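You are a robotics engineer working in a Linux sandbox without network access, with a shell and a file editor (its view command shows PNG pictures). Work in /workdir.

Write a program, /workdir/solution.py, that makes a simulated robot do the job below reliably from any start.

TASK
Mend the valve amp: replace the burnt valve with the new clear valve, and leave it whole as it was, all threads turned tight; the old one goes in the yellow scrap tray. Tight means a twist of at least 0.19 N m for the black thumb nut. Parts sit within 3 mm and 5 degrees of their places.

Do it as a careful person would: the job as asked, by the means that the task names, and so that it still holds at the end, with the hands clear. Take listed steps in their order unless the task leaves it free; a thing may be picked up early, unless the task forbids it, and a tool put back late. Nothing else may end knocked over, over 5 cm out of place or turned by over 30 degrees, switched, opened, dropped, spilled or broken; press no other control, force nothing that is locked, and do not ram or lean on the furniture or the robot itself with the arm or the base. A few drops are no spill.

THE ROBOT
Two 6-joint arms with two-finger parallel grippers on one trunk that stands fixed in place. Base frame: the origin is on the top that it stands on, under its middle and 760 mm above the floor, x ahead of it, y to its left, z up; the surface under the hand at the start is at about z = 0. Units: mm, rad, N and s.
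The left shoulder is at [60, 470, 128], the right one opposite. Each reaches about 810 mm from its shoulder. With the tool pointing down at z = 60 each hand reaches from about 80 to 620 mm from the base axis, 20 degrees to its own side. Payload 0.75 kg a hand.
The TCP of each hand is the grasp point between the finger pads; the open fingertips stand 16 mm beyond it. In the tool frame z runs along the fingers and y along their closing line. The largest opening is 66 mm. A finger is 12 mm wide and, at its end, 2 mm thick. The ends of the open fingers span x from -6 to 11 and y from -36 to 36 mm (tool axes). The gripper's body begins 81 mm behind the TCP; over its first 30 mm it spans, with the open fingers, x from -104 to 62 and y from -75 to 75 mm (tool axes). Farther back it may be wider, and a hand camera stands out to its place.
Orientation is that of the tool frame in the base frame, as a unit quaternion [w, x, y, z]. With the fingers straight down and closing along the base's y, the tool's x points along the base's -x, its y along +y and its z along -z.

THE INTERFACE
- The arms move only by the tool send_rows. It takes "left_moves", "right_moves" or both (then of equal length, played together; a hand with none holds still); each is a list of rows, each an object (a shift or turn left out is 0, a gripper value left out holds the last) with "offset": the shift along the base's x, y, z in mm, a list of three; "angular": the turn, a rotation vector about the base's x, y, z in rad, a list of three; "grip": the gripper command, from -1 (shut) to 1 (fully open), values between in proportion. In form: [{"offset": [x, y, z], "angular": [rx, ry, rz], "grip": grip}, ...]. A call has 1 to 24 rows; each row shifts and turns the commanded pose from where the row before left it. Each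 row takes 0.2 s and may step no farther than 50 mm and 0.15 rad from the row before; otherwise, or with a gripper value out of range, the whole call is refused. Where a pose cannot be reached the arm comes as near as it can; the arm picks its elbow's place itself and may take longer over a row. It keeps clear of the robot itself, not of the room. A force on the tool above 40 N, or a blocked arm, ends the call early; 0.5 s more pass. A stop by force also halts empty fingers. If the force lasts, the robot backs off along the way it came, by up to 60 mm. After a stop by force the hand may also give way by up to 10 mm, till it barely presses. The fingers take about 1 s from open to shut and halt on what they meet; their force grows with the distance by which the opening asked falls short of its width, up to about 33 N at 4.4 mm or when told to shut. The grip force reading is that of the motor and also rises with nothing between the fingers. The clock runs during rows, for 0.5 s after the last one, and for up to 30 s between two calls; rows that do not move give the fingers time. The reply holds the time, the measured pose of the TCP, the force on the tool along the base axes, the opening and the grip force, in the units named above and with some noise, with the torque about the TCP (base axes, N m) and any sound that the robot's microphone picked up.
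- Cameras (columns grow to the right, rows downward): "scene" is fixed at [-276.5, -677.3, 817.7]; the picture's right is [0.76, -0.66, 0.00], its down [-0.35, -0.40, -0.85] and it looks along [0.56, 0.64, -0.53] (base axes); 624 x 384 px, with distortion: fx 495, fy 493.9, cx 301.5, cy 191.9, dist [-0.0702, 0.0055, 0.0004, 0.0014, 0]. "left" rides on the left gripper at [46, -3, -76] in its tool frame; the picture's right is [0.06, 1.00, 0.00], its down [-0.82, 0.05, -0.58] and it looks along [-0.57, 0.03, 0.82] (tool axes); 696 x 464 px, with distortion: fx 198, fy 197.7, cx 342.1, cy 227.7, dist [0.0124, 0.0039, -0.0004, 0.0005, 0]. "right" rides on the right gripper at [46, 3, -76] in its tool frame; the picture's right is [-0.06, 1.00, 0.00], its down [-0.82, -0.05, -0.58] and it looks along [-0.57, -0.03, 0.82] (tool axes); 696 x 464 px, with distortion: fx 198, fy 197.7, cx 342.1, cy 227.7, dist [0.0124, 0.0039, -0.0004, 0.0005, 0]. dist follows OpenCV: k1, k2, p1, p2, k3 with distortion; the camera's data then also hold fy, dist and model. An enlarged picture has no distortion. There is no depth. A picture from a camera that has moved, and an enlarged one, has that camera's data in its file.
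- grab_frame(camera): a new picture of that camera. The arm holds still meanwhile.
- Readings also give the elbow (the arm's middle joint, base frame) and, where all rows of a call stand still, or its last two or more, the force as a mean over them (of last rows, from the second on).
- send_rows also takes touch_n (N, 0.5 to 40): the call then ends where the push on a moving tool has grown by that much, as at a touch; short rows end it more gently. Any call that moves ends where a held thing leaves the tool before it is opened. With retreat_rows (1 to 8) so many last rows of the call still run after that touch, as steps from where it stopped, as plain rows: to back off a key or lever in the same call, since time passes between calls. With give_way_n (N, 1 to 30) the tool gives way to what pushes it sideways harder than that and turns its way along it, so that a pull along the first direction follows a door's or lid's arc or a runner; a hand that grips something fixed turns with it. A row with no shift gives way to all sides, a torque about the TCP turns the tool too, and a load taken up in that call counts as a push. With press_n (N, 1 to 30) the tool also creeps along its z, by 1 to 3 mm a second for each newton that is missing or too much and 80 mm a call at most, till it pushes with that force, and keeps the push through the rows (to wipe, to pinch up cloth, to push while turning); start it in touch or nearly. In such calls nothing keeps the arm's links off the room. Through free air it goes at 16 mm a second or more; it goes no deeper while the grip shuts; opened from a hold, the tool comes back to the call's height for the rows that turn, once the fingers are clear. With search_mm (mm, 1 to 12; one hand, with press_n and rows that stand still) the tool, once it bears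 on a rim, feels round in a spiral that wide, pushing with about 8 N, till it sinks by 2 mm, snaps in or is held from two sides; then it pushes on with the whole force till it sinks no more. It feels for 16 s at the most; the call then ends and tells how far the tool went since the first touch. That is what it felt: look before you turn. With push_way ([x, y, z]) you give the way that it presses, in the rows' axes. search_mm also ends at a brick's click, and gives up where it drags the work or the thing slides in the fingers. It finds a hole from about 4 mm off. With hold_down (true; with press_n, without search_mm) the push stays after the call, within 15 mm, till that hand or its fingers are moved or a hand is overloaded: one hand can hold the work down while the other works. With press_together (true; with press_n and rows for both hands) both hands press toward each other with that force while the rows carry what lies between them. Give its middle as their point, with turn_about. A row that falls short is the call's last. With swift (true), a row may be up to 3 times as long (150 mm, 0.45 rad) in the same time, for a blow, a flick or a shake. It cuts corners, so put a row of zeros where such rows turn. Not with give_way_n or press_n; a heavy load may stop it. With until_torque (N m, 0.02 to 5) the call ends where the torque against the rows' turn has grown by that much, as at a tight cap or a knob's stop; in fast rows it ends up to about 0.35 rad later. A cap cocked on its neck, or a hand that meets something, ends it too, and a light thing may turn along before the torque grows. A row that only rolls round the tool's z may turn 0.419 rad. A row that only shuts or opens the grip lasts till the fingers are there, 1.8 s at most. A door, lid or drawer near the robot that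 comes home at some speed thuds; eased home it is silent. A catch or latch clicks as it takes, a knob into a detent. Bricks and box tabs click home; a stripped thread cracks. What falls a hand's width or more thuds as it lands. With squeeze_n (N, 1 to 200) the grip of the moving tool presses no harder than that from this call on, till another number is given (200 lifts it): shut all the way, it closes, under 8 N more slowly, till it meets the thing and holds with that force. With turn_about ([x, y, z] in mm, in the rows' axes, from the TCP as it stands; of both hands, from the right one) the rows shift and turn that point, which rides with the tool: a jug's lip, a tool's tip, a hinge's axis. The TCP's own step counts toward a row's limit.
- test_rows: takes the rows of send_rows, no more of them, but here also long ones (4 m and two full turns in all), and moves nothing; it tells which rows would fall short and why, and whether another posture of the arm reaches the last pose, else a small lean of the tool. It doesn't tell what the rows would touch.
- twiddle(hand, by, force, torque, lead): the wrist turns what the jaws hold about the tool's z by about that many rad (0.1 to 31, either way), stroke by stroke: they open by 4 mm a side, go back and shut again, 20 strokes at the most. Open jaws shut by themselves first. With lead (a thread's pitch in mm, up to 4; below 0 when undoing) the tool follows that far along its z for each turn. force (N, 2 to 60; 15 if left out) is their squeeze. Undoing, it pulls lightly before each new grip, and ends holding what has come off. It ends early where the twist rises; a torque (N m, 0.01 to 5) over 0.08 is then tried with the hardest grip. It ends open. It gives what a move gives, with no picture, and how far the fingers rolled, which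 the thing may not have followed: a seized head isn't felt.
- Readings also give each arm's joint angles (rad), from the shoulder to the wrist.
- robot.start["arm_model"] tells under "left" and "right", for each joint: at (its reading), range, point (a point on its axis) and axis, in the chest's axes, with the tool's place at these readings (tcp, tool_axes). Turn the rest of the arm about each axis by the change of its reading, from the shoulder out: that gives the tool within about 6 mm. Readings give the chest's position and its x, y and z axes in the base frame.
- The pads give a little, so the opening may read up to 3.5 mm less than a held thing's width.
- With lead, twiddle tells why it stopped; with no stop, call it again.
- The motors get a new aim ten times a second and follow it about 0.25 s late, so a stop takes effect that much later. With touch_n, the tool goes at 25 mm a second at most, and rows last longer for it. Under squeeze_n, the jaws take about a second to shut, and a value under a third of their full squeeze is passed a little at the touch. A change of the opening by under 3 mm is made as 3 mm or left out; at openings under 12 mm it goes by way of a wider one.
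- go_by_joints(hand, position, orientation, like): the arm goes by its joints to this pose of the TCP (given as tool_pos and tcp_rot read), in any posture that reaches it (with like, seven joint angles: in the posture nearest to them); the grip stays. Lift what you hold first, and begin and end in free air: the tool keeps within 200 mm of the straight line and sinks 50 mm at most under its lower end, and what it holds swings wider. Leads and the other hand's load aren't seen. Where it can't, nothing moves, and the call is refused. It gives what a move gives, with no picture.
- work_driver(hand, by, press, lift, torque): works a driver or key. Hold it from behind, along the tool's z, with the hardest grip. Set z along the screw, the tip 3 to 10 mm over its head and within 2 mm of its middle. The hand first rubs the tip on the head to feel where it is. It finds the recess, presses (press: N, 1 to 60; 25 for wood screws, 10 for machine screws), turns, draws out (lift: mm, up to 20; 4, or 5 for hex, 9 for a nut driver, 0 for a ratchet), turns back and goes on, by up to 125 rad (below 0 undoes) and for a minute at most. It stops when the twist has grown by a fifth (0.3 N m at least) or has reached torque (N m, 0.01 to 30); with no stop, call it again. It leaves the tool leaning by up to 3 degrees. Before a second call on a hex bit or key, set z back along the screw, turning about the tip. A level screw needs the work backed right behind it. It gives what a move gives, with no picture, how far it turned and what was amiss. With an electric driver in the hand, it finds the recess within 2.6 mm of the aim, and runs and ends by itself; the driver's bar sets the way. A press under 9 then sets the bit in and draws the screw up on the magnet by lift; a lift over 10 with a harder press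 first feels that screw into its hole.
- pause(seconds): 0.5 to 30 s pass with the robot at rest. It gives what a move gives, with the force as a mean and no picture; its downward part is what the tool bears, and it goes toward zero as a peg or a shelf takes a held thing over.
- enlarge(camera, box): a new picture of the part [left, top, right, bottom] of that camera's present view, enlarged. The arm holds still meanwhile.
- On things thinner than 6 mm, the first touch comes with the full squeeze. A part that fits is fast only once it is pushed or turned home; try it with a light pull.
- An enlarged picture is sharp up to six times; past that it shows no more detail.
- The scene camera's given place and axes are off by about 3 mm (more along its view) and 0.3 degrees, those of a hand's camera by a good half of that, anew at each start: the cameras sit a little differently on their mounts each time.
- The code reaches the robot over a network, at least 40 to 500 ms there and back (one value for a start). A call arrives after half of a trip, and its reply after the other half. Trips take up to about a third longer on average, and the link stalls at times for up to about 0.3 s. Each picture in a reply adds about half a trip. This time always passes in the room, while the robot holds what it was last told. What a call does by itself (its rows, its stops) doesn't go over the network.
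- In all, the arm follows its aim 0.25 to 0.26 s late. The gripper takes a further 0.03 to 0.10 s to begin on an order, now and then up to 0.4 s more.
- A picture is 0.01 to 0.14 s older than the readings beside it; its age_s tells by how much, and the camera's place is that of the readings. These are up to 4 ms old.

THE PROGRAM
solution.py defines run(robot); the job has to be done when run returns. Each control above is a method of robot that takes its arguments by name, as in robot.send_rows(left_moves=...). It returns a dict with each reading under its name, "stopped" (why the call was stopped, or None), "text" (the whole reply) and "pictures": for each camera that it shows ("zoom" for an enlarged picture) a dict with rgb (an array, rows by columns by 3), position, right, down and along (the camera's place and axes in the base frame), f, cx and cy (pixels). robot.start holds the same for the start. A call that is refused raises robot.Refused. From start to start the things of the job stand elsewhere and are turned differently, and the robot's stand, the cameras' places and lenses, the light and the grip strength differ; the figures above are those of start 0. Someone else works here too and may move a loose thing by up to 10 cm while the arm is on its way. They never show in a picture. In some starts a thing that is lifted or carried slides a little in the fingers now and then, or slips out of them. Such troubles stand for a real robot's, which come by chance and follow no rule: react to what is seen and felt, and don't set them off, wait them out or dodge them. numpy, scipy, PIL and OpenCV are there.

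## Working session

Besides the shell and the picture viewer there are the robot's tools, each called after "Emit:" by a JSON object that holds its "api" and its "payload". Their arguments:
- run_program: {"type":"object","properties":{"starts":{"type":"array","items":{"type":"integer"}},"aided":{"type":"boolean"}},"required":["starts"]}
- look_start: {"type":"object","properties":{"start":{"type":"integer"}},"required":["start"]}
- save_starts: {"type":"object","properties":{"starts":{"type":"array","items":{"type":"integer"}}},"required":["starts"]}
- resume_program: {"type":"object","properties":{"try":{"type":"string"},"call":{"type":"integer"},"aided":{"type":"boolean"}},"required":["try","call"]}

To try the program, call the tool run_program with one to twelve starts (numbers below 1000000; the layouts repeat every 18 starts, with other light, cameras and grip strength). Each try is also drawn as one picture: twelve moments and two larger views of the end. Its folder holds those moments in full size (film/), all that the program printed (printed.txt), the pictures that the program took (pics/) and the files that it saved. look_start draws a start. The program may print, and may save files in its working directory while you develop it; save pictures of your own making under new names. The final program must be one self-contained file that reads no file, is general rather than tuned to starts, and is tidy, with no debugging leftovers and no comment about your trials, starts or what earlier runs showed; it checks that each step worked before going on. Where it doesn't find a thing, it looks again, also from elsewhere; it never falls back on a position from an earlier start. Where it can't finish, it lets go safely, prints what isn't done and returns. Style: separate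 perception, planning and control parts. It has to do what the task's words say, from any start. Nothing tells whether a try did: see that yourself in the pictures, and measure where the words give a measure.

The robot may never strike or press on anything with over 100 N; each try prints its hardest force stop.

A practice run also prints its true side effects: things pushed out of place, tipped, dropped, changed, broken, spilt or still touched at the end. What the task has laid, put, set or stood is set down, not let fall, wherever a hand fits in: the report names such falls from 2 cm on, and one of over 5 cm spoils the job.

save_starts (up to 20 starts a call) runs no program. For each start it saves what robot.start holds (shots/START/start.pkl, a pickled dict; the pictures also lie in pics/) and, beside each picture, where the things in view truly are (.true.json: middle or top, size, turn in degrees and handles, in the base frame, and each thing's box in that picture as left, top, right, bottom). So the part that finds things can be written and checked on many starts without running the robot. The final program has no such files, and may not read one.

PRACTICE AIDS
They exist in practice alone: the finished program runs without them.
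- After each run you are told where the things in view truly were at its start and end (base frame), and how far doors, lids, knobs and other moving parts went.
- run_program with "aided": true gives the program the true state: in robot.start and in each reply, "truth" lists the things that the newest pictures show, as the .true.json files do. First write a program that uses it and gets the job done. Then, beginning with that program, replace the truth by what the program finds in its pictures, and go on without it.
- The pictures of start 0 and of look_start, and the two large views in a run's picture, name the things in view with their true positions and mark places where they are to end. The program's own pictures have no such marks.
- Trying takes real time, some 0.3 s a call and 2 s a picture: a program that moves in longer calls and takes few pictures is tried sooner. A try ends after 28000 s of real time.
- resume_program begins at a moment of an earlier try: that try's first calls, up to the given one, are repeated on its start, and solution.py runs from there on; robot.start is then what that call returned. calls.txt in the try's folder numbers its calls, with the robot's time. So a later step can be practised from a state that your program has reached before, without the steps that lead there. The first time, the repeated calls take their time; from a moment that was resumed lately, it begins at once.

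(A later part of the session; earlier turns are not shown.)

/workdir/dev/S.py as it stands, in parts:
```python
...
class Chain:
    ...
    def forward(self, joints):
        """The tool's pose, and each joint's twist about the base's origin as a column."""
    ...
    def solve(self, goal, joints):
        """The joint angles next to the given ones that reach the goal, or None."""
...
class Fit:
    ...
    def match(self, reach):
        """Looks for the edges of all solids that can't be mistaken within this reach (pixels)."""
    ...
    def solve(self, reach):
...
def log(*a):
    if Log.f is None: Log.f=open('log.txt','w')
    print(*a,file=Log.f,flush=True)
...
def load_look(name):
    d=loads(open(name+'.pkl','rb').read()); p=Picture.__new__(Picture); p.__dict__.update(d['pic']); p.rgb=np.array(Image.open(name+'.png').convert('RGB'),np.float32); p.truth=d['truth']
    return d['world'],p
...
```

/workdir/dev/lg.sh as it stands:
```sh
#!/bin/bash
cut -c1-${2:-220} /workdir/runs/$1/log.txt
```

```bash
cd /workdir && bash dev/lg.sh 022_start0 250 | awk '/^      lag/{printf " |%s", substr($0,10); next} {printf "\n%s", $0}' | sed 's/  */ /g' | cut -c1-250 | sed -n '1,125p'
```

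```text
== STEP 3 take off the guard call 148
- reach
- travel
#149 5r [-1.2 -1.7 141.5] -0.03 t 251.6 p [285.5 412.4 203.7] J6 -2.395 F [0.7 -0.6 -2.2] T [0.04 -0.05 -0.12] op 39.9 0.1 | [1 -5 -7 1 -19 -7] way [0 -1 -1 -1 1 1]
#150 5r [0.0 0.0 0.0] 1.87 t 253.4 p [285.8 411.9 205.7] J6 -0.541 F [-1.1 -0.4 -2.1] T [-0.01 0.02 -0.06] op 39.9 0.0 | [1 -3 -1 -2 -22 11] way [0 -1 -1 -1 1 1]
#151 11r [-54.1 -263.0 -19.6] -0.85 t 256.4 p [237.0 151.9 190.4] J6 -0.525 F [1.1 -0.8 2.6] T [0.05 0.05 0.05] op 39.9 0.1 | [7 8 0 1 -12 -4] way [1 1 1 -1 -1 -1]
#152 1r [0.0 0.0 0.0] 0.00 g66 t 257.8 p [236.5 152.5 188.1] J6 -0.527 F [-1.3 0.4 -0.7] T [-0.05 0.01 0.05] op 65.7 0.1 | [7 3 -1 -0 -16 -3] way [1 1 1 -1 -1 -1]
#153 look board:45/0.96 amp:106/0.81 guard:354/0.98 tray:25/1.00 | hand [-24.4 0.4 175.0 0.6 0.2 -90.2] corr [0.3 -0.2 -0.1 0.0 -0.2 0.3]
#154 2r [-2.3 0.7 -4.7] 0.01 t 259.5 p [235.4 151.4 180.7] J6 -0.525 F [1.6 -3.4 0.7] T [0.07 0.00 -0.01] op 65.7 0.0 | [6 -12 8 3 -21 0] way [1 -1 1 1 -1 1]
 settled [0.6 0.8 -0.8 -0.1 -0.3 0.0] sag [2.1 -3.3 -3.3 1.7 -15.0 -2.3]
#155 4r [1.6 0.4 -26.8] 0.00 t 261.1 p [235.7 151.3 161.1] J6 -0.524 F [0.1 0.4 1.5] T [0.07 0.09 -0.07] op 65.7 0.1 | [5 4 12 -2 -24 0] way [1 1 1 -1 -1 1]
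#156 look board:36/1.00 amp:47/0.70 guard:428/0.97 tray:20/0.80 | hand [-25.3 -0.7 147.9 -0.1 0.1 -90.1] corr [0.1 0.1 -0.1 -0.1 -0.0 0.0]
#157 2r [2.7 1.8 -0.9] 0.01 t 262.8 p [236.3 151.6 159.3] J6 -0.522 F [0.0 -0.6 2.0] T [0.07 0.05 -0.04] op 65.7 0.1 | [-3 4 10 -1 -20 0] way [-1 1 1 -1 -1 1]
 settled [-0.2 0.5 -0.1 0.1 0.1 0.0] sag [1.5 -3.7 1.2 1.6 -18.1 -2.3]
#158 1r [0.0 0.0 0.0] 0.00 g0 squeeze_n=28 t 264.5 p [236.8 151.8 158.9] J6 -0.517 F [1.9 -2.9 4.4] T [0.07 0.04 0.01] op 47.9 26.1 | [-4 3 10 3 -19 -7] way [-1 1 1 -1 -1 1]
- lift
#159 7r [1.8 -2.2 30.5] 0.00 t 266.6 p [237.1 151.5 176.2] J6 -0.510 F [0.0 0.5 -4.4] T [-0.08 0.02 0.00] op 47.9 26.2 | [-3 -20 -6 -0 -17 -4] way [-1 -1 -1 -1 1 1]
#160 2r [0.2 0.0 17.3] 0.00 t 267.8 p [238.2 150.1 194.8] J6 -0.510 F [-0.6 1.5 -5.3] T [-0.06 -0.01 0.00] op 47.9 25.8 | [-3 -20 -2 1 -16 -0] way [-1 -1 -1 -1 1 1]
#161 look board:36/1.00 amp:28/0.96 guard:429/0.96 tray:15/1.00 | hand [-22.7 -1.7 181.8 0.7 -0.0 -89.4] corr [-0.0 0.2 0.1 0.0 -0.0 0.1] | held [-22.9 -1.2 177.0 0.5 -0.0 0.3] grip [0.2 -0.5 4.8 0.2 -0.0 -89.8]
 T steel valve guard [242.0, 149.0, 182.0] -90.0 1
- park
- travel
#162 2r [0.3 -0.2 13.9] -0.00 t 269.7 p [237.8 150.7 206.0] J6 -0.510 F [-0.3 0.5 -4.2] T [-0.03 0.01 -0.06] op 47.9 26.1 | [-4 -24 -6 2 -19 -1] way [-1 -1 -1 -1 1 1]
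#163 6r [0.0 0.0 0.0] 1.04 t 271.6 p [237.7 150.2 208.6] J6 0.522 F [-0.3 -1.0 -2.8] T [0.08 0.01 -0.08] op 47.9 26.0 | [-4 -19 -3 -1 -18 5] way [-1 -1 -1 -1 1 1]
#164 13r [23.1 195.5 -152.3] 0.55 t 275.0 p [259.8 343.4 71.7] J6 0.539 F [-0.3 -0.2 0.4] T [0.02 0.02 0.03] op 47.9 26.2 | [-11 22 8 3 -36 -15] way [-1 1 1 1 -1 -1]
#165 look board:22/1.00 amp:40/0.93 guard:429/0.97 nut0:50/0.92 | hand [-2.2 193.9 58.3 -0.5 -0.5 0.3] corr [0.0 -0.1 -0.7 -0.1 -0.1 0.1] | held [-2.6 193.7 53.6 -1.1 -0.0 89.9] grip [0.1 -0.5 4.8 0.2 -0.1 -89.6]
 T steel valve guard [262.0, 345.0, 58.0] 0.0 1
#166 5r [2.5 2.9 -34.0] 0.00 t 277.4 p [263.0 347.1 36.3] J6 0.532 F [-0.1 -1.0 0.8] T [0.02 0.03 0.02] op 47.9 25.9 | [-8 20 4 4 -32 -14] way [-1 1 1 -1 -1 -1]
#167 4r [-1.4 -3.1 -7.9] -0.00 t 279.0 p [263.5 346.7 30.5] J6 0.532 F [-1.8 3.7 12.3] T [-0.14 0.27 -0.15] op 47.9 26.0 | [4 26 8 9 -41 -14] way [1 1 1 1 -1 -1]
- release
#168 2r [4.3 0.7 5.5] 0.01 t 280.1 p [263.7 346.5 30.5] J6 0.531 F [0.7 0.0 1.2] T [-0.07 -0.17 0.02] op 47.9 26.0 | [-4 12 -2 3 -28 -10] way [0 0 0 0 0 0]
 bear 0 [-0.2 0.2 0.0 0.1 0.1 0.0]
#169 1r [0.0 0.0 0.0] 0.00 g66 t 281.3 p [264.0 347.4 30.1] J6 0.534 F [2.0 -0.1 -1.4] T [-0.01 0.04 -0.02] op 65.7 0.0 | [-3 11 -2 8 -29 -12] way [0 0 0 0 0 0]
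#170 5r [2.9 -2.0 39.5] -0.01 t 283.1 p [264.6 345.7 65.5] J6 0.534 F [0.1 0.5 -3.7] T [-0.03 -0.06 -0.06] op 65.7 0.0 | [-5 -0 -7 4 -24 -12] way [0 -1 -1 0 1 0]
#171 look board:35/1.00 amp:31/0.87 guard:343/0.96 nut0:52/0.98 | hand [2.3 196.3 53.0 0.4 -0.1 0.4] corr [-0.3 0.1 0.3 0.1 -0.0 0.1]
== STEP 4 tell which valve is burnt call 171
- travel
#172 13r [-35.9 -198.9 141.9] -0.04 t 287.0 p [234.9 149.5 208.6] J6 1.051 F [-1.9 3.9 -2.9] T [-0.05 -0.01 0.00] op 65.7 0.1 | [6 4 -8 0 -18 -3] way [1 1 -1 1 1 1]
#173 look board:78/0.99 amp:179/0.82 guard:122/0.99 tray:17/0.94 nut0:34/0.91 nut1:33/0.91 v0:48/0.62 v1:44/0.75 new:23/0.83 | hand [-26.1 -2.4 195.1 0.0 0.4 0.0] corr [0.1 -0.0 -0.3 0.0 -0.1 0.1]
 gloss v0 0.04697626084089279
 gloss v1 0.18627378344535828
== STEP 5 pull the burnt valve call 175
- reach
- travel
#176 2r [0.2 -0.2 -0.5] 0.00 t 289.6 p [235.4 148.5 208.6] J6 1.051 F [-1.8 3.1 -1.5] T [0.03 0.01 -0.05] op 65.7 0.0 | [4 1 -2 2 -22 -2] way [1 1 -1 1 1 1]
#177 3r [0.0 0.0 0.0] -1.00 t 291.0 p [235.1 148.2 208.5] J6 0.065 F [-1.7 3.8 -1.3] T [-0.06 0.01 0.06] op 65.7 0.0 | [3 2 -3 2 -19 -18] way [1 1 -1 1 1 -1]
#178 4r [0.1 -29.9 -29.2] -0.05 t 292.6 p [235.6 115.8 184.3] J6 0.051 F [0.0 -1.1 1.5] T [0.06 0.00 0.02] op 65.7 0.0 | [2 7 6 -1 -16 -10] way [1 1 1 -1 -1 -1]
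#179 1r [0.0 0.0 0.0] 0.00 g46 t 294.0 p [235.9 116.0 182.4] J6 0.051 F [-0.2 0.6 1.3] T [-0.06 0.02 -0.01] op 46.0 0.2 | [-0 3 6 5 -17 -11] way [1 1 1 -1 -1 -1]
#180 look board:23/1.00 amp:181/0.75 tray:40/0.97 burnt:51/0.78 v1:52/0.79 | hand [-25.5 -36.6 169.0 0.0 -0.5 -60.0] corr [0.0 -0.3 -0.3 -0.2 -0.1 0.2]
#181 look board:29/0.97 amp:290/0.76 burnt:183/0.87 v1:69/0.94 | hand [-25.8 -36.6 168.9 0.1 -0.6 -60.0] corr [-0.3 0.0 -0.1 0.0 -0.0 0.0]
#182 2r [3.1 1.7 -14.4] 0.01 t 296.4 p [236.6 116.2 169.7] J6 0.042 F [0.8 -1.4 1.7] T [0.10 0.02 0.05] op 46.0 0.0 | [-7 5 8 4 -19 -8] way [-1 1 1 1 -1 -1]
 settled [0.2 0.2 0.1 -0.0 0.0 0.2] sag [-1.8 -3.6 0.4 1.3 -17.7 -5.6]
#183 7r [0.2 0.6 -41.6] 0.02 t 298.6 p [237.3 117.3 127.6] J6 0.047 F [0.5 -1.4 2.4] T [0.04 0.03 -0.04] op 46.0 0.0 | [-5 7 3 4 -16 -6] way [-1 1 1 1 -1 1]
#184 look board:17/0.94 amp:174/0.82 tray:38/1.00 burnt:95/0.79 v1:60/0.82 | hand [-24.4 -35.2 114.0 0.1 -0.0 -59.7] corr [0.4 -0.0 -0.3 0.0 -0.0 0.1]
#185 2r [-2.0 -5.5 5.0] -0.02 t 300.2 p [236.6 117.0 127.4] J6 0.047 F [-1.8 3.5 -0.3] T [-0.05 -0.03 0.06] op 46.0 0.0 | [5 6 -13 2 -13 -13] way [1 1 -1 1 1 -1]
 settled [0.1 -0.6 0.9 -0.0 -0.2 -0.3] sag [0.5 -2.3 -4.9 0.4 -15.3 -9.9]
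#186 1r [0.0 0.0 0.0] 0.00 g0 squeeze_n=200 t 301.6 p [236.3 116.9 126.7] J6 0.045 F [-1.4 3.7 -0.5] T [0.03 0.08 0.04] op 27.4 33.5 | [4 2 -10 3 -17 -13] way [1 1 -1 1 1 -1]
#187 2r [1.6 0.7 5.0] 0.01 t 302.8 p [236.2 116.9 126.7] J6 0.045 F [-0.5 0.6 -2.8] T [-0.04 0.09 0.05] op 27.4 33.3 | [-0 -8 -13 2 -13 -9] way [0 0 0 0 0 0]
 bear -6 [0.1 0.0 -0.0 0.1 0.1 0.1]
#188 2r [0.5 -0.8 2.4] 0.00 t 304.0 p [236.2 116.9 126.7] J6 0.045 F [-1.6 3.3 -10.2] T [-0.20 -0.14 0.02] op 27.4 32.4 | [-2 -11 -17 4 -13 -10] way [0 0 0 0 0 0]
 bear -9 [0.1 0.0 -0.0 -0.0 0.2 0.1]
#189 2r [0.5 -0.8 2.5] 0.00 t 305.1 p [236.2 116.9 126.8] J6 0.045 F [-2.7 4.1 -11.1] T [-0.16 -0.01 0.02] op 27.4 33.3 | [-3 -15 -20 5 -15 -7] way [0 0 0 0 0 0]
 bear -12 [0.1 0.0 -0.1 -0.1 0.1 0.3]
#190 2r [0.5 -0.8 2.5] 0.00 t 306.3 p [236.3 116.9 127.6] J6 0.045 F [-0.5 2.0 -11.9] T [0.00 0.01 0.05] op 27.4 32.6 | [-3 -20 -18 7 -21 -5] way [0 0 0 0 0 0]
 bear -15 [-0.0 0.0 -0.9 -0.3 0.0 0.2]
#191 2r [0.4 -0.8 3.3] 0.00 t 307.5 p [236.3 116.9 127.7] J6 0.047 F [-1.4 3.1 -10.4] T [0.04 0.04 -0.08] op 27.4 32.9 | [-5 -25 -22 10 -21 -8] way [0 0 0 0 0 0]
 bear -18 [-0.0 0.0 -1.1 -0.2 0.1 -0.0]
#192 2r [0.4 -0.8 2.6] -0.00 t 308.7 p [236.3 116.9 127.8] J6 0.049 F [-0.3 4.2 -14.2] T [0.02 -0.09 0.00] op 27.4 33.2 | [-5 -30 -24 10 -24 -10] way [0 0 0 0 0 0]
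 bear -21 [-0.0 -0.0 -1.1 -0.2 -0.0 -0.1]
#193 2r [0.4 -0.8 2.5] -0.00 t 309.9 p [236.4 116.8 128.0] J6 0.049 F [-2.4 4.3 -13.9] T [0.07 0.03 0.02] op 27.4 33.2 | [-5 -35 -24 11 -27 -12] way [0 0 0 0 0 0]
 bear -24 [-0.1 0.1 -1.3 -0.2 -0.0 -0.1]
#194 2r [0.3 -0.7 2.7] -0.00 t 311.0 p [236.8 116.7 128.6] J6 0.049 F [-1.1 3.2 -10.9] T [0.36 0.06 0.02] op 27.4 32.7 | [-3 -41 -23 8 -32 -13] way [0 0 0 0 0 0]
 bear -27 [-0.5 0.1 -1.9 -0.1 -0.2 -0.3]
#195 2r [-0.0 -0.6 3.0] -0.00 t 312.2 p [237.0 116.4 129.1] J6 0.042 F [-0.1 3.5 -13.3] T [0.34 0.10 0.09] op 27.4 33.2 | [-1 -47 -24 6 -33 -7] way [0 0 0 0 0 0]
 bear -30 [-0.7 0.4 -2.4 0.0 -0.2 0.1]
#196 2r [-0.2 -0.3 2.9] 0.00 t 313.4 p [237.4 115.2 130.3] J6 0.040 F [-0.6 0.7 -14.5] T [0.26 0.16 -0.04] op 27.4 33.1 | [1 -51 -24 2 -28 -2] way [0 0 0 0 0 0]
 bear -33 [-1.1 1.6 -3.6 0.5 -0.0 0.1]
#197 2r [-0.6 0.7 3.5] 0.00 t 314.6 p [240.4 110.1 150.6] J6 0.040 F [1.0 0.1 -3.4] T [-0.05 0.02 -0.03] op 27.4 32.8 {'heard': 'pop'} | [3 -22 -7 -1 -18 3] way [0 0 0 0 0 0]
 bear -36 [-4.1 6.8 -24.0 3.4 1.6 0.2]
#198 3r [-3.9 5.2 -5.9] -0.01 t 316.0 p [236.5 116.2 154.6] J6 0.042 F [-1.3 5.3 -2.5] T [-0.06 -0.02 -0.05] op 27.4 33.5 | [2 3 -9 3 -15 -2] way [1 1 -1 -1 1 1]
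- lift
#199 2r [0.0 -0.1 11.8] -0.01 t 317.2 p [237.0 115.6 160.1] J6 0.044 F [0.4 0.9 -3.4] T [-0.03 0.02 0.01] op 27.4 33.3 | [3 -16 -4 2 -22 -8] way [1 -1 -1 -1 1 1]
#200 2r [0.2 -0.2 20.5] -0.01 t 318.3 p [237.6 114.5 177.9] J6 0.044 F [0.4 1.5 -2.8] T [-0.06 0.01 -0.01] op 27.4 33.0 | [4 -20 -8 -0 -14 -7] way [1 -1 -1 -1 1 1]
#201 look board:19/1.00 amp:100/0.81 tray:20/0.90 burnt:48/0.44 v1:49/0.80 | hand [-23.7 -37.9 164.8 1.3 -0.0 -60.4] corr [0.2 -0.0 0.1 0.0 -0.1 0.2] | held [-23.3 -37.3 115.6 1.2 -0.6 -0.6] grip [0.1 0.4 49.2 0.2 0.5 -59.8]
 T red valve amp [258.0, 150.0, 88.0] -90.0 0
 T steel valve guard [265.0, 347.0, 18.0] 0.0 0
 T clear valve [240.0, 186.0, 103.0] -90.0 0
 T clear valve [220.0, -35.0, 54.0] -90.0 0
 T burnt valve [241.0, 113.0, 154.0] -91.0 6
 T valve amp leaflet [464.0, 356.0, 133.0] -90.0 0
== STEP 6 lay the burnt valve in the scrap tray call 201
- travel
#202 15r [70.1 -201.4 -41.3] -0.35 t 322.8 p [310.4 -87.6 129.1] J6 -0.311 F [5.4 -10.1 0.6] T [0.07 -0.02 0.02] op 27.4 33.2 | [5 -33 10 4 -22 -10] way [1 -1 1 1 -1 -1]
#203 look board:27/0.96 tray:48/0.75 burnt:49/0.33 | hand [46.0 -241.5 114.4 -19.1 -2.9 -80.9] corr [0.9 -0.0 -0.4 -0.1 -0.0 0.1] | held [48.6 -257.5 68.7 -19.5 -7.4 -20.7] grip [0.8 -0.7 48.5 0.9 1.2 -59.8]
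 T red valve amp [258.0, 150.0, 88.0] -90.0 0
 T steel valve guard [265.0, 347.0, 18.0] 0.0 0
 T clear valve [240.0, 186.0, 103.0] -90.0 0
 T clear valve [220.0, -35.0, 54.0] -90.0 0
 T burnt valve [311.0, -99.0, 104.0] -112.0 15
#204 5r [-0.1 -0.5 -56.9] 0.02 t 325.2 p [308.7 -89.1 85.8] J6 -0.323 F [1.4 -3.3 0.6] T [0.08 0.02 0.03] op 27.4 32.9 | [3 -13 15 1 -25 -10] way [1 1 1 1 -1 -1]
#205 1r [0.0 0.0 0.0] 0.00 g0 squeeze_n=8 t 326.7 p [308.7 -88.3 82.6] J6 -0.328 F [0.6 -1.1 0.3] T [0.00 0.02 -0.05] op 27.7 8.4 | [3 -13 4 2 -16 -3] way [1 1 1 1 -1 -1]
#206 14r [2.0 38.4 -39.3] 0.03 t 330.3 p [306.5 -53.4 47.6] J6 -0.379 F [2.1 -4.4 2.9] T [0.02 0.05 0.05] op 28.1 9.1 | [-6 -10 12 5 -19 -11] way [-1 -1 1 1 -1 -1]
#207 1r [0.0 0.0 0.0] 0.00 g46 t 331.5 p [305.9 -51.8 45.0] J6 -0.380 F [0.9 -2.9 0.3] T [0.01 0.04 -0.04] op 46.0 0.1 | [-5 -11 6 4 -19 -10] way [-1 -1 1 1 -1 -1]
#208 5r [0.3 -38.7 104.2] -0.03 t 333.4 p [312.3 -86.4 147.7] J6 -0.304 F [-3.7 7.6 -2.0] T [-0.04 0.00 -0.07] op 46.0 0.2 | [7 -3 -13 -1 -11 0] way [1 1 -1 -1 1 1]
#209 look board:21/1.00 tray:51/0.96 | hand [47.8 -240.4 133.5 -20.2 -3.8 -80.5] corr [0.2 -0.1 0.1 -0.1 0.0 0.0]
 filling 0.869523823261261
== STEP 7 plug in the new valve call 209
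- reach
- travel
#210 10r [-94.6 57.5 -9.0] 0.08 t 336.8 p [216.9 -34.3 131.3] J6 -0.049 F [3.4 -9.5 0.3] T [0.03 0.04 -0.06] op 46.0 0.0 | [2 -39 19 -0 -18 -0] way [1 -1 1 -1 -1 1]
#211 1r [0.0 0.0 0.0] 0.00 g46 t 337.8 p [216.9 -34.2 131.3] J6 -0.049 F [3.1 -9.3 1.2] T [0.02 0.07 -0.02] op 46.0 0.0 | [3 -35 13 -1 -13 0] way [1 -1 1 -1 -1 1]
#212 look board:63/0.83 amp:67/0.99 tray:49/0.90 new:59/0.58 | hand [-46.2 -187.6 117.4 0.4 -0.1 -75.2] corr [-0.2 0.3 -0.4 0.1 -0.1 -0.0]
#213 look board:99/0.90 tray:89/0.92 new:191/0.80 | hand [-46.4 -187.6 117.2 0.4 -0.1 -75.2] corr [-0.2 0.1 -0.2 0.0 -0.0 -0.0]
#214 2r [5.4 3.3 -9.9] 0.02 t 340.0 p [218.0 -31.7 123.1] J6 -0.049 F [2.5 -9.3 0.7] T [0.05 0.02 -0.05] op 46.0 0.1 | [-7 -37 23 4 -25 -1] way [-1 -1 1 1 -1 1]
 settled [0.7 0.1 -1.3 -0.1 -0.1 0.0] sag [-2.3 -28.6 12.0 2.2 -19.4 -3.0]
#215 8r [0.6 -0.1 -51.3] 0.01 t 342.4 p [217.6 -30.8 86.3] J6 -0.049 F [0.4 -1.3 1.3] T [0.05 0.05 0.01] op 46.0 0.1 | [-8 -2 8 2 -17 -3] way [-1 1 1 1 -1 1]
#216 look board:70/0.81 amp:60/1.00 tray:35/0.86 new:87/0.52 | hand [-45.6 -184.2 72.1 -0.7 0.1 -74.7] corr [-0.1 -0.1 -0.4 0.0 0.1 0.0]
#217 2r [2.6 -2.5 -3.2] -0.01 t 344.1 p [219.5 -30.0 78.2] J6 -0.049 F [-2.9 8.0 -0.8] T [-0.05 -0.01 0.06] op 46.0 0.0 | [-6 -1 -10 1 -12 -9] way [-1 1 -1 -1 1 -1]
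#218 2r [-5.6 -2.1 1.0] -0.01 t 345.2 p [219.0 -31.1 78.9] J6 -0.049 F [-1.7 7.3 -0.1] T [-0.04 -0.07 0.03] op 46.0 0.1 | [3 -5 -4 1 -15 -9] way [1 1 -1 1 1 -1]
 settled [-0.2 -0.5 1.3 -0.2 -0.3 -0.1] sag [-1.3 -11.6 3.1 0.4 -15.5 -6.2]
#219 1r [0.0 0.0 0.0] 0.00 g0 squeeze_n=200 t 346.6 p [219.1 -31.8 79.1] J6 -0.049 F [0.4 -0.9 2.3] T [0.14 -0.03 0.02] op 27.4 33.0 | [3 -5 -3 1 -13 -9] way [1 1 -1 1 1 -1]
- lift
#220 5r [-0.2 -0.9 23.6] -0.00 t 348.6 p [218.1 -31.4 89.3] J6 -0.049 F [0.1 1.2 -2.7] T [-0.06 -0.02 -0.01] op 27.4 32.8 | [2 -30 -4 3 -17 -8] way [1 -1 -1 1 1 -1]
#221 2r [-1.1 0.8 15.1] -0.01 t 349.8 p [217.7 -31.5 106.4] J6 -0.049 F [0.3 2.4 -2.8] T [-0.07 -0.06 0.04] op 27.4 33.0 | [2 -28 -1 3 -17 -10] way [1 -1 -1 1 1 -1]
```

```bash
cd /workdir && bash dev/lg.sh 022_start0 250 | awk '/^      lag/{printf " |%s", substr($0,10); next} {printf "\n%s", $0}' | sed 's/  */ /g' | cut -c1-250 | sed -n '126,400p' | grep -v "T red\|T steel\|leaflet\|T clear valve .240.0, 186.0" | cut -c1-235 | sed 's/ way.*//' | head -64
```

```text
#222 look board:63/0.81 amp:72/0.86 tray:21/0.90 new:49/0.84 | hand [-45.4 -184.9 92.5 1.0 0.6 -74.8] corr [-0.2 0.0 0.0 -0.0 0.1 0.1] | held [-46.1 -184.1 41.6 0.6 0.3 0.1] grip [0.4 -0.4 50.9 0.4 0.3 -74.9]
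 T clear valve [218.0, -34.0, 81.0] -90.0 1
- insert
- travel
#223 14r [22.5 152.7 40.3] 0.01 t 353.9 p [242.4 116.7 166.1] J6 -0.229 F [-0.7 -0.8 1.8] T [0.03 0.00 -0.05] op 27.4 32.5 | [5 -5 21 2 -21 2]
#224 look board:14/1.00 amp:111/0.75 tray:23/0.96 v1:53/0.77 new:49/0.73 | hand [-19.1 -35.6 152.5 0.1 -0.3 -74.9] corr [0.0 0.0 -0.6 0.1 -0.1 0.2] | held [-18.9 -35.5 101.7 -0.4 -0.6 -0.0] grip [0.3 -0.4 50.9 0.5 0.3 -74.9]
 T clear valve [245.0, 115.0, 140.0] -90.0 0
#225 look board:13/1.00 amp:153/0.83 tray:8/0.62 new:152/0.95 | hand [-19.4 -35.5 152.3 0.1 -0.3 -75.1] corr [-0.3 0.1 -0.2 -0.0 -0.0 -0.1] | held [-19.0 -35.4 101.7 -0.3 -0.6 -0.2] grip [0.1 -0.4 50.7 0.4 0.3 -74.9]
 T clear valve [245.0, 115.0, 140.0] -90.0 0
#226 4r [-9.0 -2.5 -22.6] 0.00 t 356.7 p [232.7 115.6 142.2] J6 -0.206 F [0.8 -0.4 1.4] T [0.03 0.07 -0.02] op 27.4 33.3 | [6 -2 13 0 -20 -2]
#227 look board:21/0.76 amp:133/0.79 tray:26/1.00 v1:51/0.84 new:49/0.82 | hand [-29.0 -36.5 128.5 0.6 0.6 -74.6] corr [0.2 0.1 0.0 0.1 -0.1 0.1] | held [-29.6 -36.0 77.9 0.0 0.2 0.2] grip [0.4 -0.5 50.7 0.6 0.5 -74.9]
 T clear valve [235.0, 114.0, 117.0] -90.0 1
#228 look board:22/0.73 amp:117/0.65 new:153/0.92 | hand [-29.2 -36.4 128.4 0.6 0.7 -74.7] corr [-0.2 0.1 -0.1 0.0 0.0 -0.1] | held [-29.6 -35.9 77.6 0.3 0.3 0.2] grip [0.1 -0.2 50.8 0.3 0.3 -74.9]
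 T clear valve [235.0, 114.0, 117.0] -90.0 1
#229 2r [6.2 2.1 -1.5] 0.00 t 359.1 p [234.4 116.1 141.2] J6 -0.211 F [0.9 -0.9 2.0] T [0.05 0.07 0.06] op 27.4 32.8 | [-7 -3 16 3 -27 -11]
#230 2r [1.9 0.1 -0.2] 0.01 t 360.2 p [236.2 116.8 140.2] J6 -0.215 F [0.1 -0.3 0.1] T [0.08 0.00 0.03] op 27.4 32.7 | [-6 -3 13 2 -25 -11]
#231 2r [0.2 -5.5 5.0] -0.01 t 361.4 p [237.8 115.6 140.2] J6 -0.218 F [-1.9 3.9 -2.6] T [-0.07 -0.01 0.02] op 27.4 33.1 | [2 -5 -1 2 -21 -10]
#232 2r [-1.8 0.6 7.2] 0.00 t 362.6 p [237.4 115.7 140.9] J6 -0.218 F [0.1 -1.8 -1.5] T [-0.01 -0.05 0.05] op 27.4 33.0 | [2 -21 -1 7 -17 -10]
 settled [-0.3 0.1 0.1 0.0 0.1 -0.0] sag [-2.2 -12.1 6.7 3.7 -19.0 -7.1]
#233 7r [-1.7 3.2 -21.3] 0.00 t 364.8 p [236.9 116.3 135.4] J6 -0.220 F [0.4 0.8 6.8] T [0.26 0.05 -0.03] op 27.4 33.5 | [2 5 19 6 -29 -7]
#234 look board:16/0.88 amp:145/0.79 tray:24/0.92 v1:52/0.94 new:49/0.86 | hand [-24.8 -35.9 122.0 0.0 0.2 -74.9] corr [0.3 -0.1 0.2 -0.0 -0.0 0.1] | held [-24.9 -36.0 71.2 -0.6 -0.4 -0.0] grip [0.4 -0.4 50.8 0.6 0.6 -74.9]
 T clear valve [240.0, 115.0, 110.0] -90.0 0
 offset new 0.1 2.7 0.7
#235 4r [1.3 -2.5 23.1] -0.00 t 366.9 p [235.7 118.0 140.3] J6 -0.220 F [0.3 0.2 -3.9] T [-0.04 -0.03 0.04] op 27.4 33.2 | [2 -20 -10 6 -15 -11]
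#236 2r [0.4 -0.9 -6.8] -0.00 t 368.0 p [235.2 117.7 143.0] J6 -0.222 F [-2.1 5.1 -2.5] T [-0.02 0.01 0.04] op 27.4 33.0 | [2 6 -13 3 -13 -8]
#237 look board:18/0.83 amp:135/0.80 tray:23/0.96 v1:53/0.89 new:49/0.92 | hand [-26.3 -34.6 129.8 0.4 0.8 -75.0] corr [0.1 -0.2 0.2 -0.0 -0.0 0.1] | held [-27.0 -34.3 79.0 -0.2 0.1 -0.1] grip [0.5 -0.5 50.7 0.7 0.6 -74.9]
 T clear valve [238.0, 116.0, 118.0] -90.0 1
#238 look board:14/0.79 amp:131/0.69 new:151/0.93 | hand [-26.6 -34.5 129.8 0.4 0.8 -75.0] corr [-0.2 0.0 -0.0 0.0 0.0 -0.1] | held [-27.0 -34.3 78.9 0.0 0.3 -0.1] grip [0.1 -0.2 50.9 0.4 0.5 -74.9]
 T clear valve [238.0, 116.0, 118.0] -90.0 1
#239 2r [2.0 -1.0 -4.2] 0.01 t 370.4 p [237.1 116.2 139.3] J6 -0.220 F [-1.9 5.5 -1.7] T [0.04 0.05 -0.02] op 27.4 33.1 | [2 3 -7 1 -19 -5]
#240 2r [-1.1 -0.3 7.5] -0.01 t 371.6 p [237.3 115.0 140.8] J6 -0.218 F [1.8 -1.9 -1.7] T [0.06 0.01 0.03] op 27.4 32.6 | [1 -14 -4 7 -18 -12]
#241 2r [0.1 6.4 -4.8] 0.01 t 372.8 p [235.7 117.0 138.6] J6 -0.220 F [1.6 -4.9 -0.3] T [0.07 -0.03 0.03] op 27.4 33.0 | [-8 -14 4 8 -13 -12]
#242 2r [2.9 -3.9 5.8] 0.00 t 374.0 p [235.9 117.1 140.4] J6 -0.223 F [-1.7 0.4 -2.4] T [-0.09 -0.03 0.03] op 27.4 33.0 | [-8 -14 -10 5 -19 -10]
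#243 2r [1.8 -0.7 0.1] 0.01 t 375.2 p [238.0 116.1 141.5] J6 -0.222 F [-1.3 1.4 -1.8] T [0.03 0.06 -0.08] op 27.4 33.4 | [-6 -14 -7 1 -21 -2]
 settled [-1.1 -0.1 -0.9 0.1 0.0 0.0] sag [-2.5 -5.7 0.0 3.4 -18.7 -4.9]
#244 8r [-5.7 2.1 -21.9] -0.01 t 377.6 p [240.1 114.2 138.2] J6 -0.216 F [0.1 0.0 14.3] T [0.31 0.13 -0.04] op 27.4 32.9 | [4 12 22 6 -25 -7]
#245 look board:12/1.00 amp:124/0.80 tray:27/0.96 v1:46/0.87 new:49/0.76 | hand [-21.6 -38.1 125.2 -0.4 -0.2 -74.5] corr [0.3 0.0 0.1 -0.0 0.1 0.0] | held [-21.3 -38.6 74.4 -0.9 -0.8 0.3] grip [0.4 -0.4 50.8 0.5 0.6 -74.9]
 T clear valve [243.0, 112.0, 114.0] -90.0 1
 offset new 4.5 5.9 1.3
#246 3r [4.6 -4.9 23.4] 0.00 t 379.5 p [241.0 112.7 143.1] J6 -0.215 F [-0.6 0.6 -2.1] T [0.01 -0.02 -0.02] op 27.4 33.0 | [1 -17 -2 3 -17 -4]
#247 2r [-5.5 6.1 -4.8] -0.01 t 380.6 p [238.5 115.3 143.0] J6 -0.215 F [1.8 -3.5 1.2] T [0.02 -0.02 0.03] op 27.4 32.9 | [3 -16 13 4 -13 -13]
#248 look board:14/1.00 amp:139/0.78 tray:25/1.00 v1:47/0.81 new:49/0.82 | hand [-23.1 -37.2 129.7 0.1 0.4 -74.5] corr [0.0 -0.2 -0.2 -0.0 -0.1 -0.0] | held [-23.4 -37.1 79.1 -0.5 -0.1 0.4] grip [0.4 -0.5 50.7 0.6 0.6 -74.9]
 T clear valve [241.0, 113.0, 118.0] -90.0 0
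#249 look board:12/0.92 amp:146/0.72 new:153/0.90 | hand [-23.3 -37.2 129.6 0.1 0.4 -74.6] corr [-0.2 -0.0 -0.1 -0.0 0.0 -0.1] | held [-23.5 -37.1 78.7 -0.1 0.2 0.3] grip [0.1 -0.2 50.9 0.1 0.2 -74.9]
 T clear valve [241.0, 113.0, 118.0] -90.0 0
#250 2r [0.2 1.7 -2.3] -0.00 t 382.9 p [237.8 116.2 139.2] J6 -0.223 F [2.4 -3.8 -0.2] T [0.07 0.07 0.05] op 27.4 33.3 | [4 -23 17 -2 -18 -6]
#251 2r [-0.4 0.6 2.1] 0.01 t 384.1 p [237.7 117.0 140.2] J6 -0.223 F [3.8 -4.8 0.8] T [-0.04 -0.02 -0.02] op 27.4 32.9 | [5 -25 16 -3 -18 3]
#252 2r [-0.3 0.1 0.2] 0.00 t 385.2 p [237.5 117.7 140.1] J6 -0.223 F [2.7 -5.2 0.1] T [-0.03 -0.03 -0.04] op 27.4 32.7 | [7 -26 15 -5 -19 9]
 settled [-0.2 -0.3 0.6 -0.0 -0.2 0.2] sag [2.3 -17.1 7.3 -2.8 -16.9 6.2]
#253 7r [-0.1 -0.4 -16.1] 0.01 t 387.4 p [238.2 118.1 138.2] J6 -0.213 F [-0.9 -0.5 12.7] T [0.24 0.06 -0.01] op 27.4 33.0 | [8 8 18 -2 -23 3]
#254 look board:13/0.92 amp:136/0.76 tray:26/1.00 v1:52/0.83 new:49/0.84 | hand [-23.4 -34.2 125.1 -0.5 -0.4 -74.4] corr [0.2 0.2 0.2 0.1 -0.0 0.1] | held [-23.0 -34.5 74.3 -0.8 -0.8 0.5] grip [0.4 -0.4 50.9 0.3 0.4 -74.9]
 T clear valve [241.0, 116.0, 114.0] -90.0 1
 offset new 2.4 5.8 1.2
#255 3r [2.4 -2.3 23.1] 0.01 t 389.3 p [238.2 119.2 142.7] J6 -0.206 F [0.1 0.4 -3.2] T [-0.05 0.00 -0.04] op 27.4 32.9 | [4 -22 -4 4 -14 3]
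#256 2r [-3.1 -2.6 -6.7] -0.01 t 390.5 p [234.7 116.8 145.2] J6 -0.204 F [-1.7 5.1 -1.5] T [-0.06 -0.04 0.00] op 27.4 33.0 | [2 -1 -2 6 -17 -7]
#257 look board:20/0.80 amp:131/0.76 tray:24/1.00 v1:49/0.84 new:49/0.90 | hand [-26.7 -35.7 131.9 0.3 0.1 -74.5] corr [0.1 -0.2 -0.2 0.0 0.0 0.1] | held [-26.9 -35.4 81.2 -0.1 -0.2 0.3] grip [0.4 -0.4 50.8 0.4 0.3 -74.9]
 T clear valve [238.0, 115.0, 120.0] -90.0 0
#258 look board:15/0.80 amp:130/0.67 new:153/0.93 | hand [-26.9 -35.7 131.9 0.3 0.1 -74.6] corr [-0.2 -0.0 -0.1 0.0 0.0 -0.1] | held [-26.9 -35.4 81.0 0.2 -0.1 0.3] grip [0.1 -0.1 50.9 0.0 0.2 -74.9]
 T clear valve [238.0, 115.0, 120.0] -90.0 0
#259 2r [1.9 5.0 -7.8] 0.00 t 392.8 p [234.7 116.8 139.9] J6 -0.211 F [0.4 -1.8 1.9] T [0.09 0.03 0.03] op 27.4 33.2 | [-7 -4 11 4 -16 -11]
#260 2r [2.7 -2.9 5.1] 0.00 t 394.0 p [236.1 117.7 140.3] J6 -0.216 F [-2.7 4.6 -1.9] T [-0.05 -0.03 0.07] op 27.4 33.1 | [-6 -5 -3 4 -17 -9]
#261 2r [-3.1 -2.8 0.2] -0.01 t 395.2 p [237.1 115.2 140.6] J6 -0.220 F [0.8 0.5 0.6] T [0.08 0.02 0.04] op 27.4 33.4 | [5 -6 -2 2 -11 -5]
#262 2r [-2.7 5.7 1.9] 0.00 t 396.4 p [235.8 117.5 139.7] J6 -0.215 F [2.6 -4.6 -0.8] T [-0.05 -0.02 -0.04] op 27.4 33.3 | [3 -23 11 4 -12 -3]
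#263 2r [4.3 -3.0 5.6] 0.00 t 397.5 p [234.0 116.8 140.4] J6 -0.216 F [-0.3 -0.4 -2.9] T [0.07 0.03 0.05] op 27.4 33.0 | [-7 -25 -3 2 -17 -8]
```

```bash
cd /workdir && head -c 900 runs/021_start0/calls.txt; echo; ls runs/021_start0/pics | head -5; bash dev/lg.sh 022_start0 250 | awk '/^      lag/{printf " |%s", substr($0,10); next} {printf "\n%s", $0}' | sed 's/  */ /g' | grep -v "T red\|T steel\|leaflet\|T clear valve .240.0, 186.0" | cut -c1-225 | sed 's/ way.*//' | tail -44
```

```text
1 1.1 s go_by_joints
2 2.1 s send_rows
3 4.5 s send_rows
4 4.8 s grab_frame
5 9.4 s send_rows
6 10.8 s send_rows
7 11.1 s grab_frame
8 11.6 s enlarge
9 13.2 s send_rows
10 14.5 s send_rows
11 14.8 s grab_frame
12 16.2 s send_rows
13 17.4 s send_rows
14 18.6 s send_rows
15 19.8 s send_rows
16 20.7 s send_rows
17 23.1 s send_rows
18 23.4 s grab_frame
19 24.8 s send_rows
20 26.0 s send_rows
21 27.4 s send_rows
22 30.2 s send_rows
23 33.6 s send_rows
24 34.7 s send_rows
25 38.3 s send_rows
26 38.5 s grab_frame
27 40.0 s send_rows
28 41.6 s send_rows
29 45.1 s send_rows
30 46.5 s send_rows
31 50.1 s send_rows
32 50.3 s grab_frame
33 51.8 s send_rows
34 53.5 s send_rows
35 57.1 s send_rows
36 58.2 s send_rows
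37 62.0 s send_rows
38 62.3 s grab_frame
39 63.7 s send_rows
40 64.9 s send_rows
41 66.5 s send_rows
42 70.0 s send_rows
43 71.2 s send_rows
44 74.7 s send_rows
45 75.0 s grab_frame
46 76
000_left.json
000_left.png
000_right.json
000_right.png
000_scene.json
#270 2r [-5.2 1.5 -7.7] -0.00 t 405.3 p [237.2 114.9 141.6] J6 -0.211 F [0.9 0.1 1.6] T [0.02 0.00 -0.08] op 27.4 33.3 | [3 -3 13 7 -16 -1]
#271 2r [-0.9 0.8 -0.5] -0.01 t 406.4 p [235.8 116.9 140.4] J6 -0.211 F [0.3 0.6 0.5] T [-0.07 -0.03 0.02] op 27.4 32.8 | [3 -1 7 8 -15 -9]
#272 2r [2.6 -5.5 4.0] -0.00 t 407.6 p [236.0 113.8 141.6] J6 -0.216 F [-3.3 5.0 -2.1] T [-0.05 -0.09 0.03] op 27.4 33.3 | [4 -3 1 2 -22 -7]
#273 2r [-1.2 5.2 1.5] 0.00 t 408.8 p [237.7 114.6 141.3] J6 -0.213 F [2.8 -3.4 -0.2] T [-0.09 0.01 -0.04] op 27.4 32.9 | [4 -21 20 3 -24 -2]
#274 2r [-1.8 0.3 -0.7] 0.00 t 409.9 p [236.1 115.1 139.5] J6 -0.213 F [3.0 -5.9 1.0] T [0.09 0.02 -0.03] op 27.4 33.5 | [3 -23 19 6 -23 -4]
 settled [0.3 0.1 1.1 -0.1 -0.1 -0.1] sag [-0.4 -15.0 11.4 3.6 -21.1 -6.0]
#275 6r [0.2 -0.1 -15.7] -0.01 t 411.9 p [236.8 116.0 134.9] J6 -0.215 F [1.0 0.3 8.2] T [0.28 0.02 0.01] op 27.4 33.5 | [5 -0 26 7 -34 -7]
#276 look board:16/0.81 amp:145/0.81 tray:24/1.00 v1:52/0.94 new:49/0.84 | hand [-24.9 -36.3 121.7 0.5 0.3 -74.8] corr [0.2 0.2 -0.0 0.0 -0.1 0.2] | held [-24.9 -36.1 70.8 -0.2 -0.4 0.1] grip [0.4 -0.4 50.9 0.7 0.7 -74.9]
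 T clear valve [239.0, 114.0, 110.0] -90.0 0
 offset new 0.1 2.3 0.5
#277 2r [2.8 1.6 5.3] 0.00 t 413.7 p [237.1 116.1 135.0] J6 -0.225 F [-0.9 1.1 -1.0] T [-0.28 -0.22 0.06] op 27.4 33.1 | [-4 -0 8 10 -8 -7]
 bear 6 [0.0 -0.2 -8.4 0.2 0.3 0.3]
#278 2r [-0.5 0.7 -2.3] 0.00 t 414.9 p [237.3 116.0 135.0] J6 -0.227 F [0.4 1.0 2.8] T [-0.23 -0.16 0.04] op 27.4 33.3 | [-3 3 11 11 -7 -6]
 bear 9 [-0.2 -0.1 -8.4 0.1 0.1 0.1]
#279 2r [-0.6 0.8 -2.4] 0.00 t 416.2 p [237.3 116.0 135.0] J6 -0.223 F [0.4 0.2 5.3] T [-0.18 -0.13 -0.03] op 27.4 33.4 | [-3 7 15 10 -8 -4]
 bear 12 [-0.2 -0.1 -8.4 -0.0 -0.0 0.1]
#280 2r [-0.6 0.8 -2.3] 0.00 t 417.4 p [237.4 116.1 133.5] J6 -0.223 F [1.4 -0.2 5.3] T [-0.14 -0.22 0.00] op 27.4 33.2 | [-2 5 20 10 -11 -2]
 bear 15 [-0.3 -0.3 -6.9 -0.3 -0.2 0.1]
#281 2r [-0.7 0.8 -3.8] 0.00 t 418.6 p [237.5 116.0 133.0] J6 -0.222 F [1.2 -0.9 9.9] T [0.06 -0.13 -0.07] op 27.4 32.8 | [-1 6 31 9 -21 -4]
 bear 18 [-0.4 -0.2 -6.4 -0.3 -0.2 -0.2]
#282 2r [-0.8 0.8 -2.8] -0.00 t 419.8 p [237.3 116.3 132.0] J6 -0.222 F [2.7 -3.1 14.8] T [0.08 -0.10 -0.07] op 27.4 33.0 | [1 11 30 7 -17 -5]
 bear 21 [-0.1 -0.4 -5.4 0.1 -0.1 -0.2]
#283 2r [-0.6 0.6 -3.3] -0.00 t 421.0 p [237.2 116.4 131.7] J6 -0.222 F [3.3 -3.4 16.7] T [0.01 -0.06 -0.03] op 27.4 33.0 | [3 16 33 5 -18 -6]
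 bear 24 [-0.0 -0.5 -5.1 0.1 -0.1 -0.2]
#284 2r [-0.5 0.5 -2.6] -0.00 t 422.2 p [237.2 116.3 131.5] J6 -0.223 F [1.3 -2.7 17.1] T [0.06 -0.09 0.03] op 27.4 32.8 | [4 21 35 3 -17 -4]
 bear 27 [-0.0 -0.4 -4.9 0.1 -0.1 -0.0]
#285 2r [-0.5 0.6 -2.5] -0.00 t 423.4 p [237.1 116.3 131.3] J6 -0.223 F [1.9 -1.8 18.4] T [-0.13 -0.15 0.05] op 27.4 32.7 | [4 27 36 4 -15 -3]
 bear 30 [0.1 -0.4 -4.7 0.1 0.1 0.1]
#286 2r [-0.5 0.6 -2.4] 0.00 t 424.5 p [237.2 116.5 130.9] J6 -0.223 F [1.4 -1.8 21.0] T [-0.13 -0.20 -0.06] op 27.4 32.7 | [5 31 37 3 -14 -3]
 bear 33 [-0.0 -0.6 -4.3 0.0 -0.0 -0.0]
#287 2r [6.1 -7.8 25.1] 0.00 t 425.7 p [237.1 116.5 131.0] J6 -0.223 F [0.6 -0.9 2.0] T [0.02 0.09 0.02] op 27.4 33.2 | [0 -13 9 3 -21 -6]
 bear 0 [0.1 -0.6 -4.4 0.0 -0.0 -0.0]
#288 look board:15/0.93 amp:152/0.79 tray:25/0.92 v1:54/0.76 new:49/0.78 | hand [-24.5 -35.9 117.8 0.6 0.8 -74.9] corr [0.1 -0.2 -0.0 -0.0 0.0 -0.1] | held [-25.1 -35.7 66.6 0.1 0.2 -0.0] grip [0.4 -0.1 51.2 0.5 0.6 -74.9]
 T clear valve [240.0, 115.0, 106.0] -90.0 0
- release
#289 2r [-0.1 0.6 0.1] 0.00 t 427.4 p [237.2 116.5 131.1] J6 -0.223 F [1.3 -1.8 2.4] T [0.02 0.06 -0.04] op 27.4 32.6 | [-0 -15 12 4 -21 -6]
 bear 0 [-0.1 -0.0 -0.1 -0.0 -0.0 -0.0]
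#290 1r [0.0 0.0 0.0] 0.00 g46 t 428.6 p [237.3 116.3 131.1] J6 -0.223 F [1.2 -2.3 0.3] T [0.05 0.02 -0.01] op 46.4 0.0 | [-1 -15 11 4 -20 -5]
#291 8r [0.1 -0.8 62.5] -0.01 t 430.9 p [236.8 116.2 185.3] J6 -0.222 F [-0.6 1.0 -2.2] T [-0.07 -0.02 -0.04] op 46.4 0.1 | [1 -24 -5 -1 -10 -1]
#292 look board:33/0.97 amp:163/0.79 tray:35/0.91 v1:46/0.74 new:55/0.60 | hand [-24.8 -36.1 172.2 0.5 0.8 -75.0] corr [-0.0 0.1 0.1 0.1 -0.2 0.1]
#293 look board:30/1.00 amp:312/0.82 new:182/0.96 | hand [-25.0 -36.1 172.1 0.5 0.8 -75.0] corr [-0.2 0.1 -0.1 0.0 0.0 -0.1]
 offset new 0.2 4.5 0.2
!! TROUBLE Trouble the new valve is not home
cpu 7.6068019
```

```bash
cd /workdir/dev && cat > plot.py <<'E'
import numpy as np, cv2
def panel(series,title='',size=(420,320),lines=False):
    W,H=size; im=np.full((H,W,3),255,np.uint8)
    X=np.concatenate([np.asarray(s[0],float) for s in series]); Y=np.concatenate([np.asarray(s[1],float) for s in series])
    x0,x1,y0,y1=X.min(),X.max(),Y.min(),Y.max(); x1+=1e-9; y1+=1e-9
    P=lambda x,y:(int(40+(x-x0)/(x1-x0)*(W-50)),int(H-22-(y-y0)/(y1-y0)*(H-42)))
    def ticks(a,b):
        s=10**np.floor(np.log10((b-a)/3)); s*=[k for k in(1,2,5,10) if (b-a)/(s*k)<9][0]; return np.arange(np.ceil(a/s),np.floor(b/s)+1)*s
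    for x in ticks(x0,x1): cv2.line(im,P(x,y0),P(x,y1),(150,)*3 if x==0 else (225,)*3); cv2.putText(im,'%g'%x,(P(x,y0)[0]-10,H-6),0,.35,(0,0,0))
    for y in ticks(y0,y1): cv2.line(im,P(x0,y),P(x1,y),(150,)*3 if y==0 else (225,)*3); cv2.putText(im,'%g'%y,(2,P(x0,y)[1]+4),0,.35,(0,0,0))
    C=[(200,0,0),(0,0,220),(0,150,0),(200,0,200),(0,160,200),(120,120,0),(0,0,0)]
    for k,s in enumerate(series):
        pts=[P(x,y) for x,y in zip(s[0],s[1])]
        for p in pts: cv2.circle(im,p,2,C[k%7],-1)
        if lines and len(pts)>1: cv2.polylines(im,[np.array(pts)],False,C[k%7],1,cv2.LINE_AA)
    cv2.putText(im,title,(45,13),0,.45,(0,0,0)); return im
def save(fn,panels,cols=3):
    while len(panels)%cols: panels.append(np.full_like(panels[0],255))
    cv2.imwrite(fn,np.vstack([np.hstack(panels[i:i+cols]) for i in range(0,len(panels),cols)]))
E
cat > t2.py <<'E'
from S import *
import re,plot
w,_=load_look('../runs/022_start0/L234'); c=w.chain
L=open('../runs/022_start0/log.txt').read().split('\n'); D=[]
num=lambda s: np.array([float(x) for x in s.split()])
for i,l in enumerate(L):
    m=re.match(r'#(\d+) .* p \[(.*?)\] J6 (\S+) F \[(.*?)\] T \[(.*?)\]',l)
    if m and 'lag' in L[i+1]:
        n=int(m[1]); p=num(m[2]); lag=num(re.search(r'lag \[(.*?)\]',L[i+1])[1])
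        if not(176<=n<=200 or n>=223): continue
        goal=w.chain.forward(w.joints)[0]; goal[:3,3]=p; q=c.solve(goal,w.joints)
        pose,tw=c.forward(q); tw[:3]+=np.cross(tw[3:].T,pose[:3,3]).T
        tau=tw[:3].T@num(m[4])/1000+tw[3:].T@num(m[5]); D.append(np.r_[n,lag,tau])
D=np.array(D); n=D[:,0]; pull=(n>=186)&(n<=197); press=(n>=276)&(n<=287)
plot.save('/tmp/a.png',[plot.panel([(D[k,1+j],D[k,7+j]) for k in(~pull&~press,pull,press)],'J%d tau vs lag'%(j+1)) for j in range(6)])
print(c.axes,c.points)
E
python t2.py
```

```text
[[ 0.    0.   -1.  ]
 [ 0.58  0.82  0.  ]
 [ 0.58  0.82  0.  ]
 [-0.75  0.53 -0.39]
 [ 0.58  0.82  0.  ]
 [ 0.02 -0.01  1.  ]] [[ 60.2 470.   80. ]
 [ 60.2 470.  128. ]
 [ 47.3 479.1 433.5]
 [197.2 372.8 512.4]
 [272.1 319.6 551.9]
 [270.4 320.8 447.1]]
```

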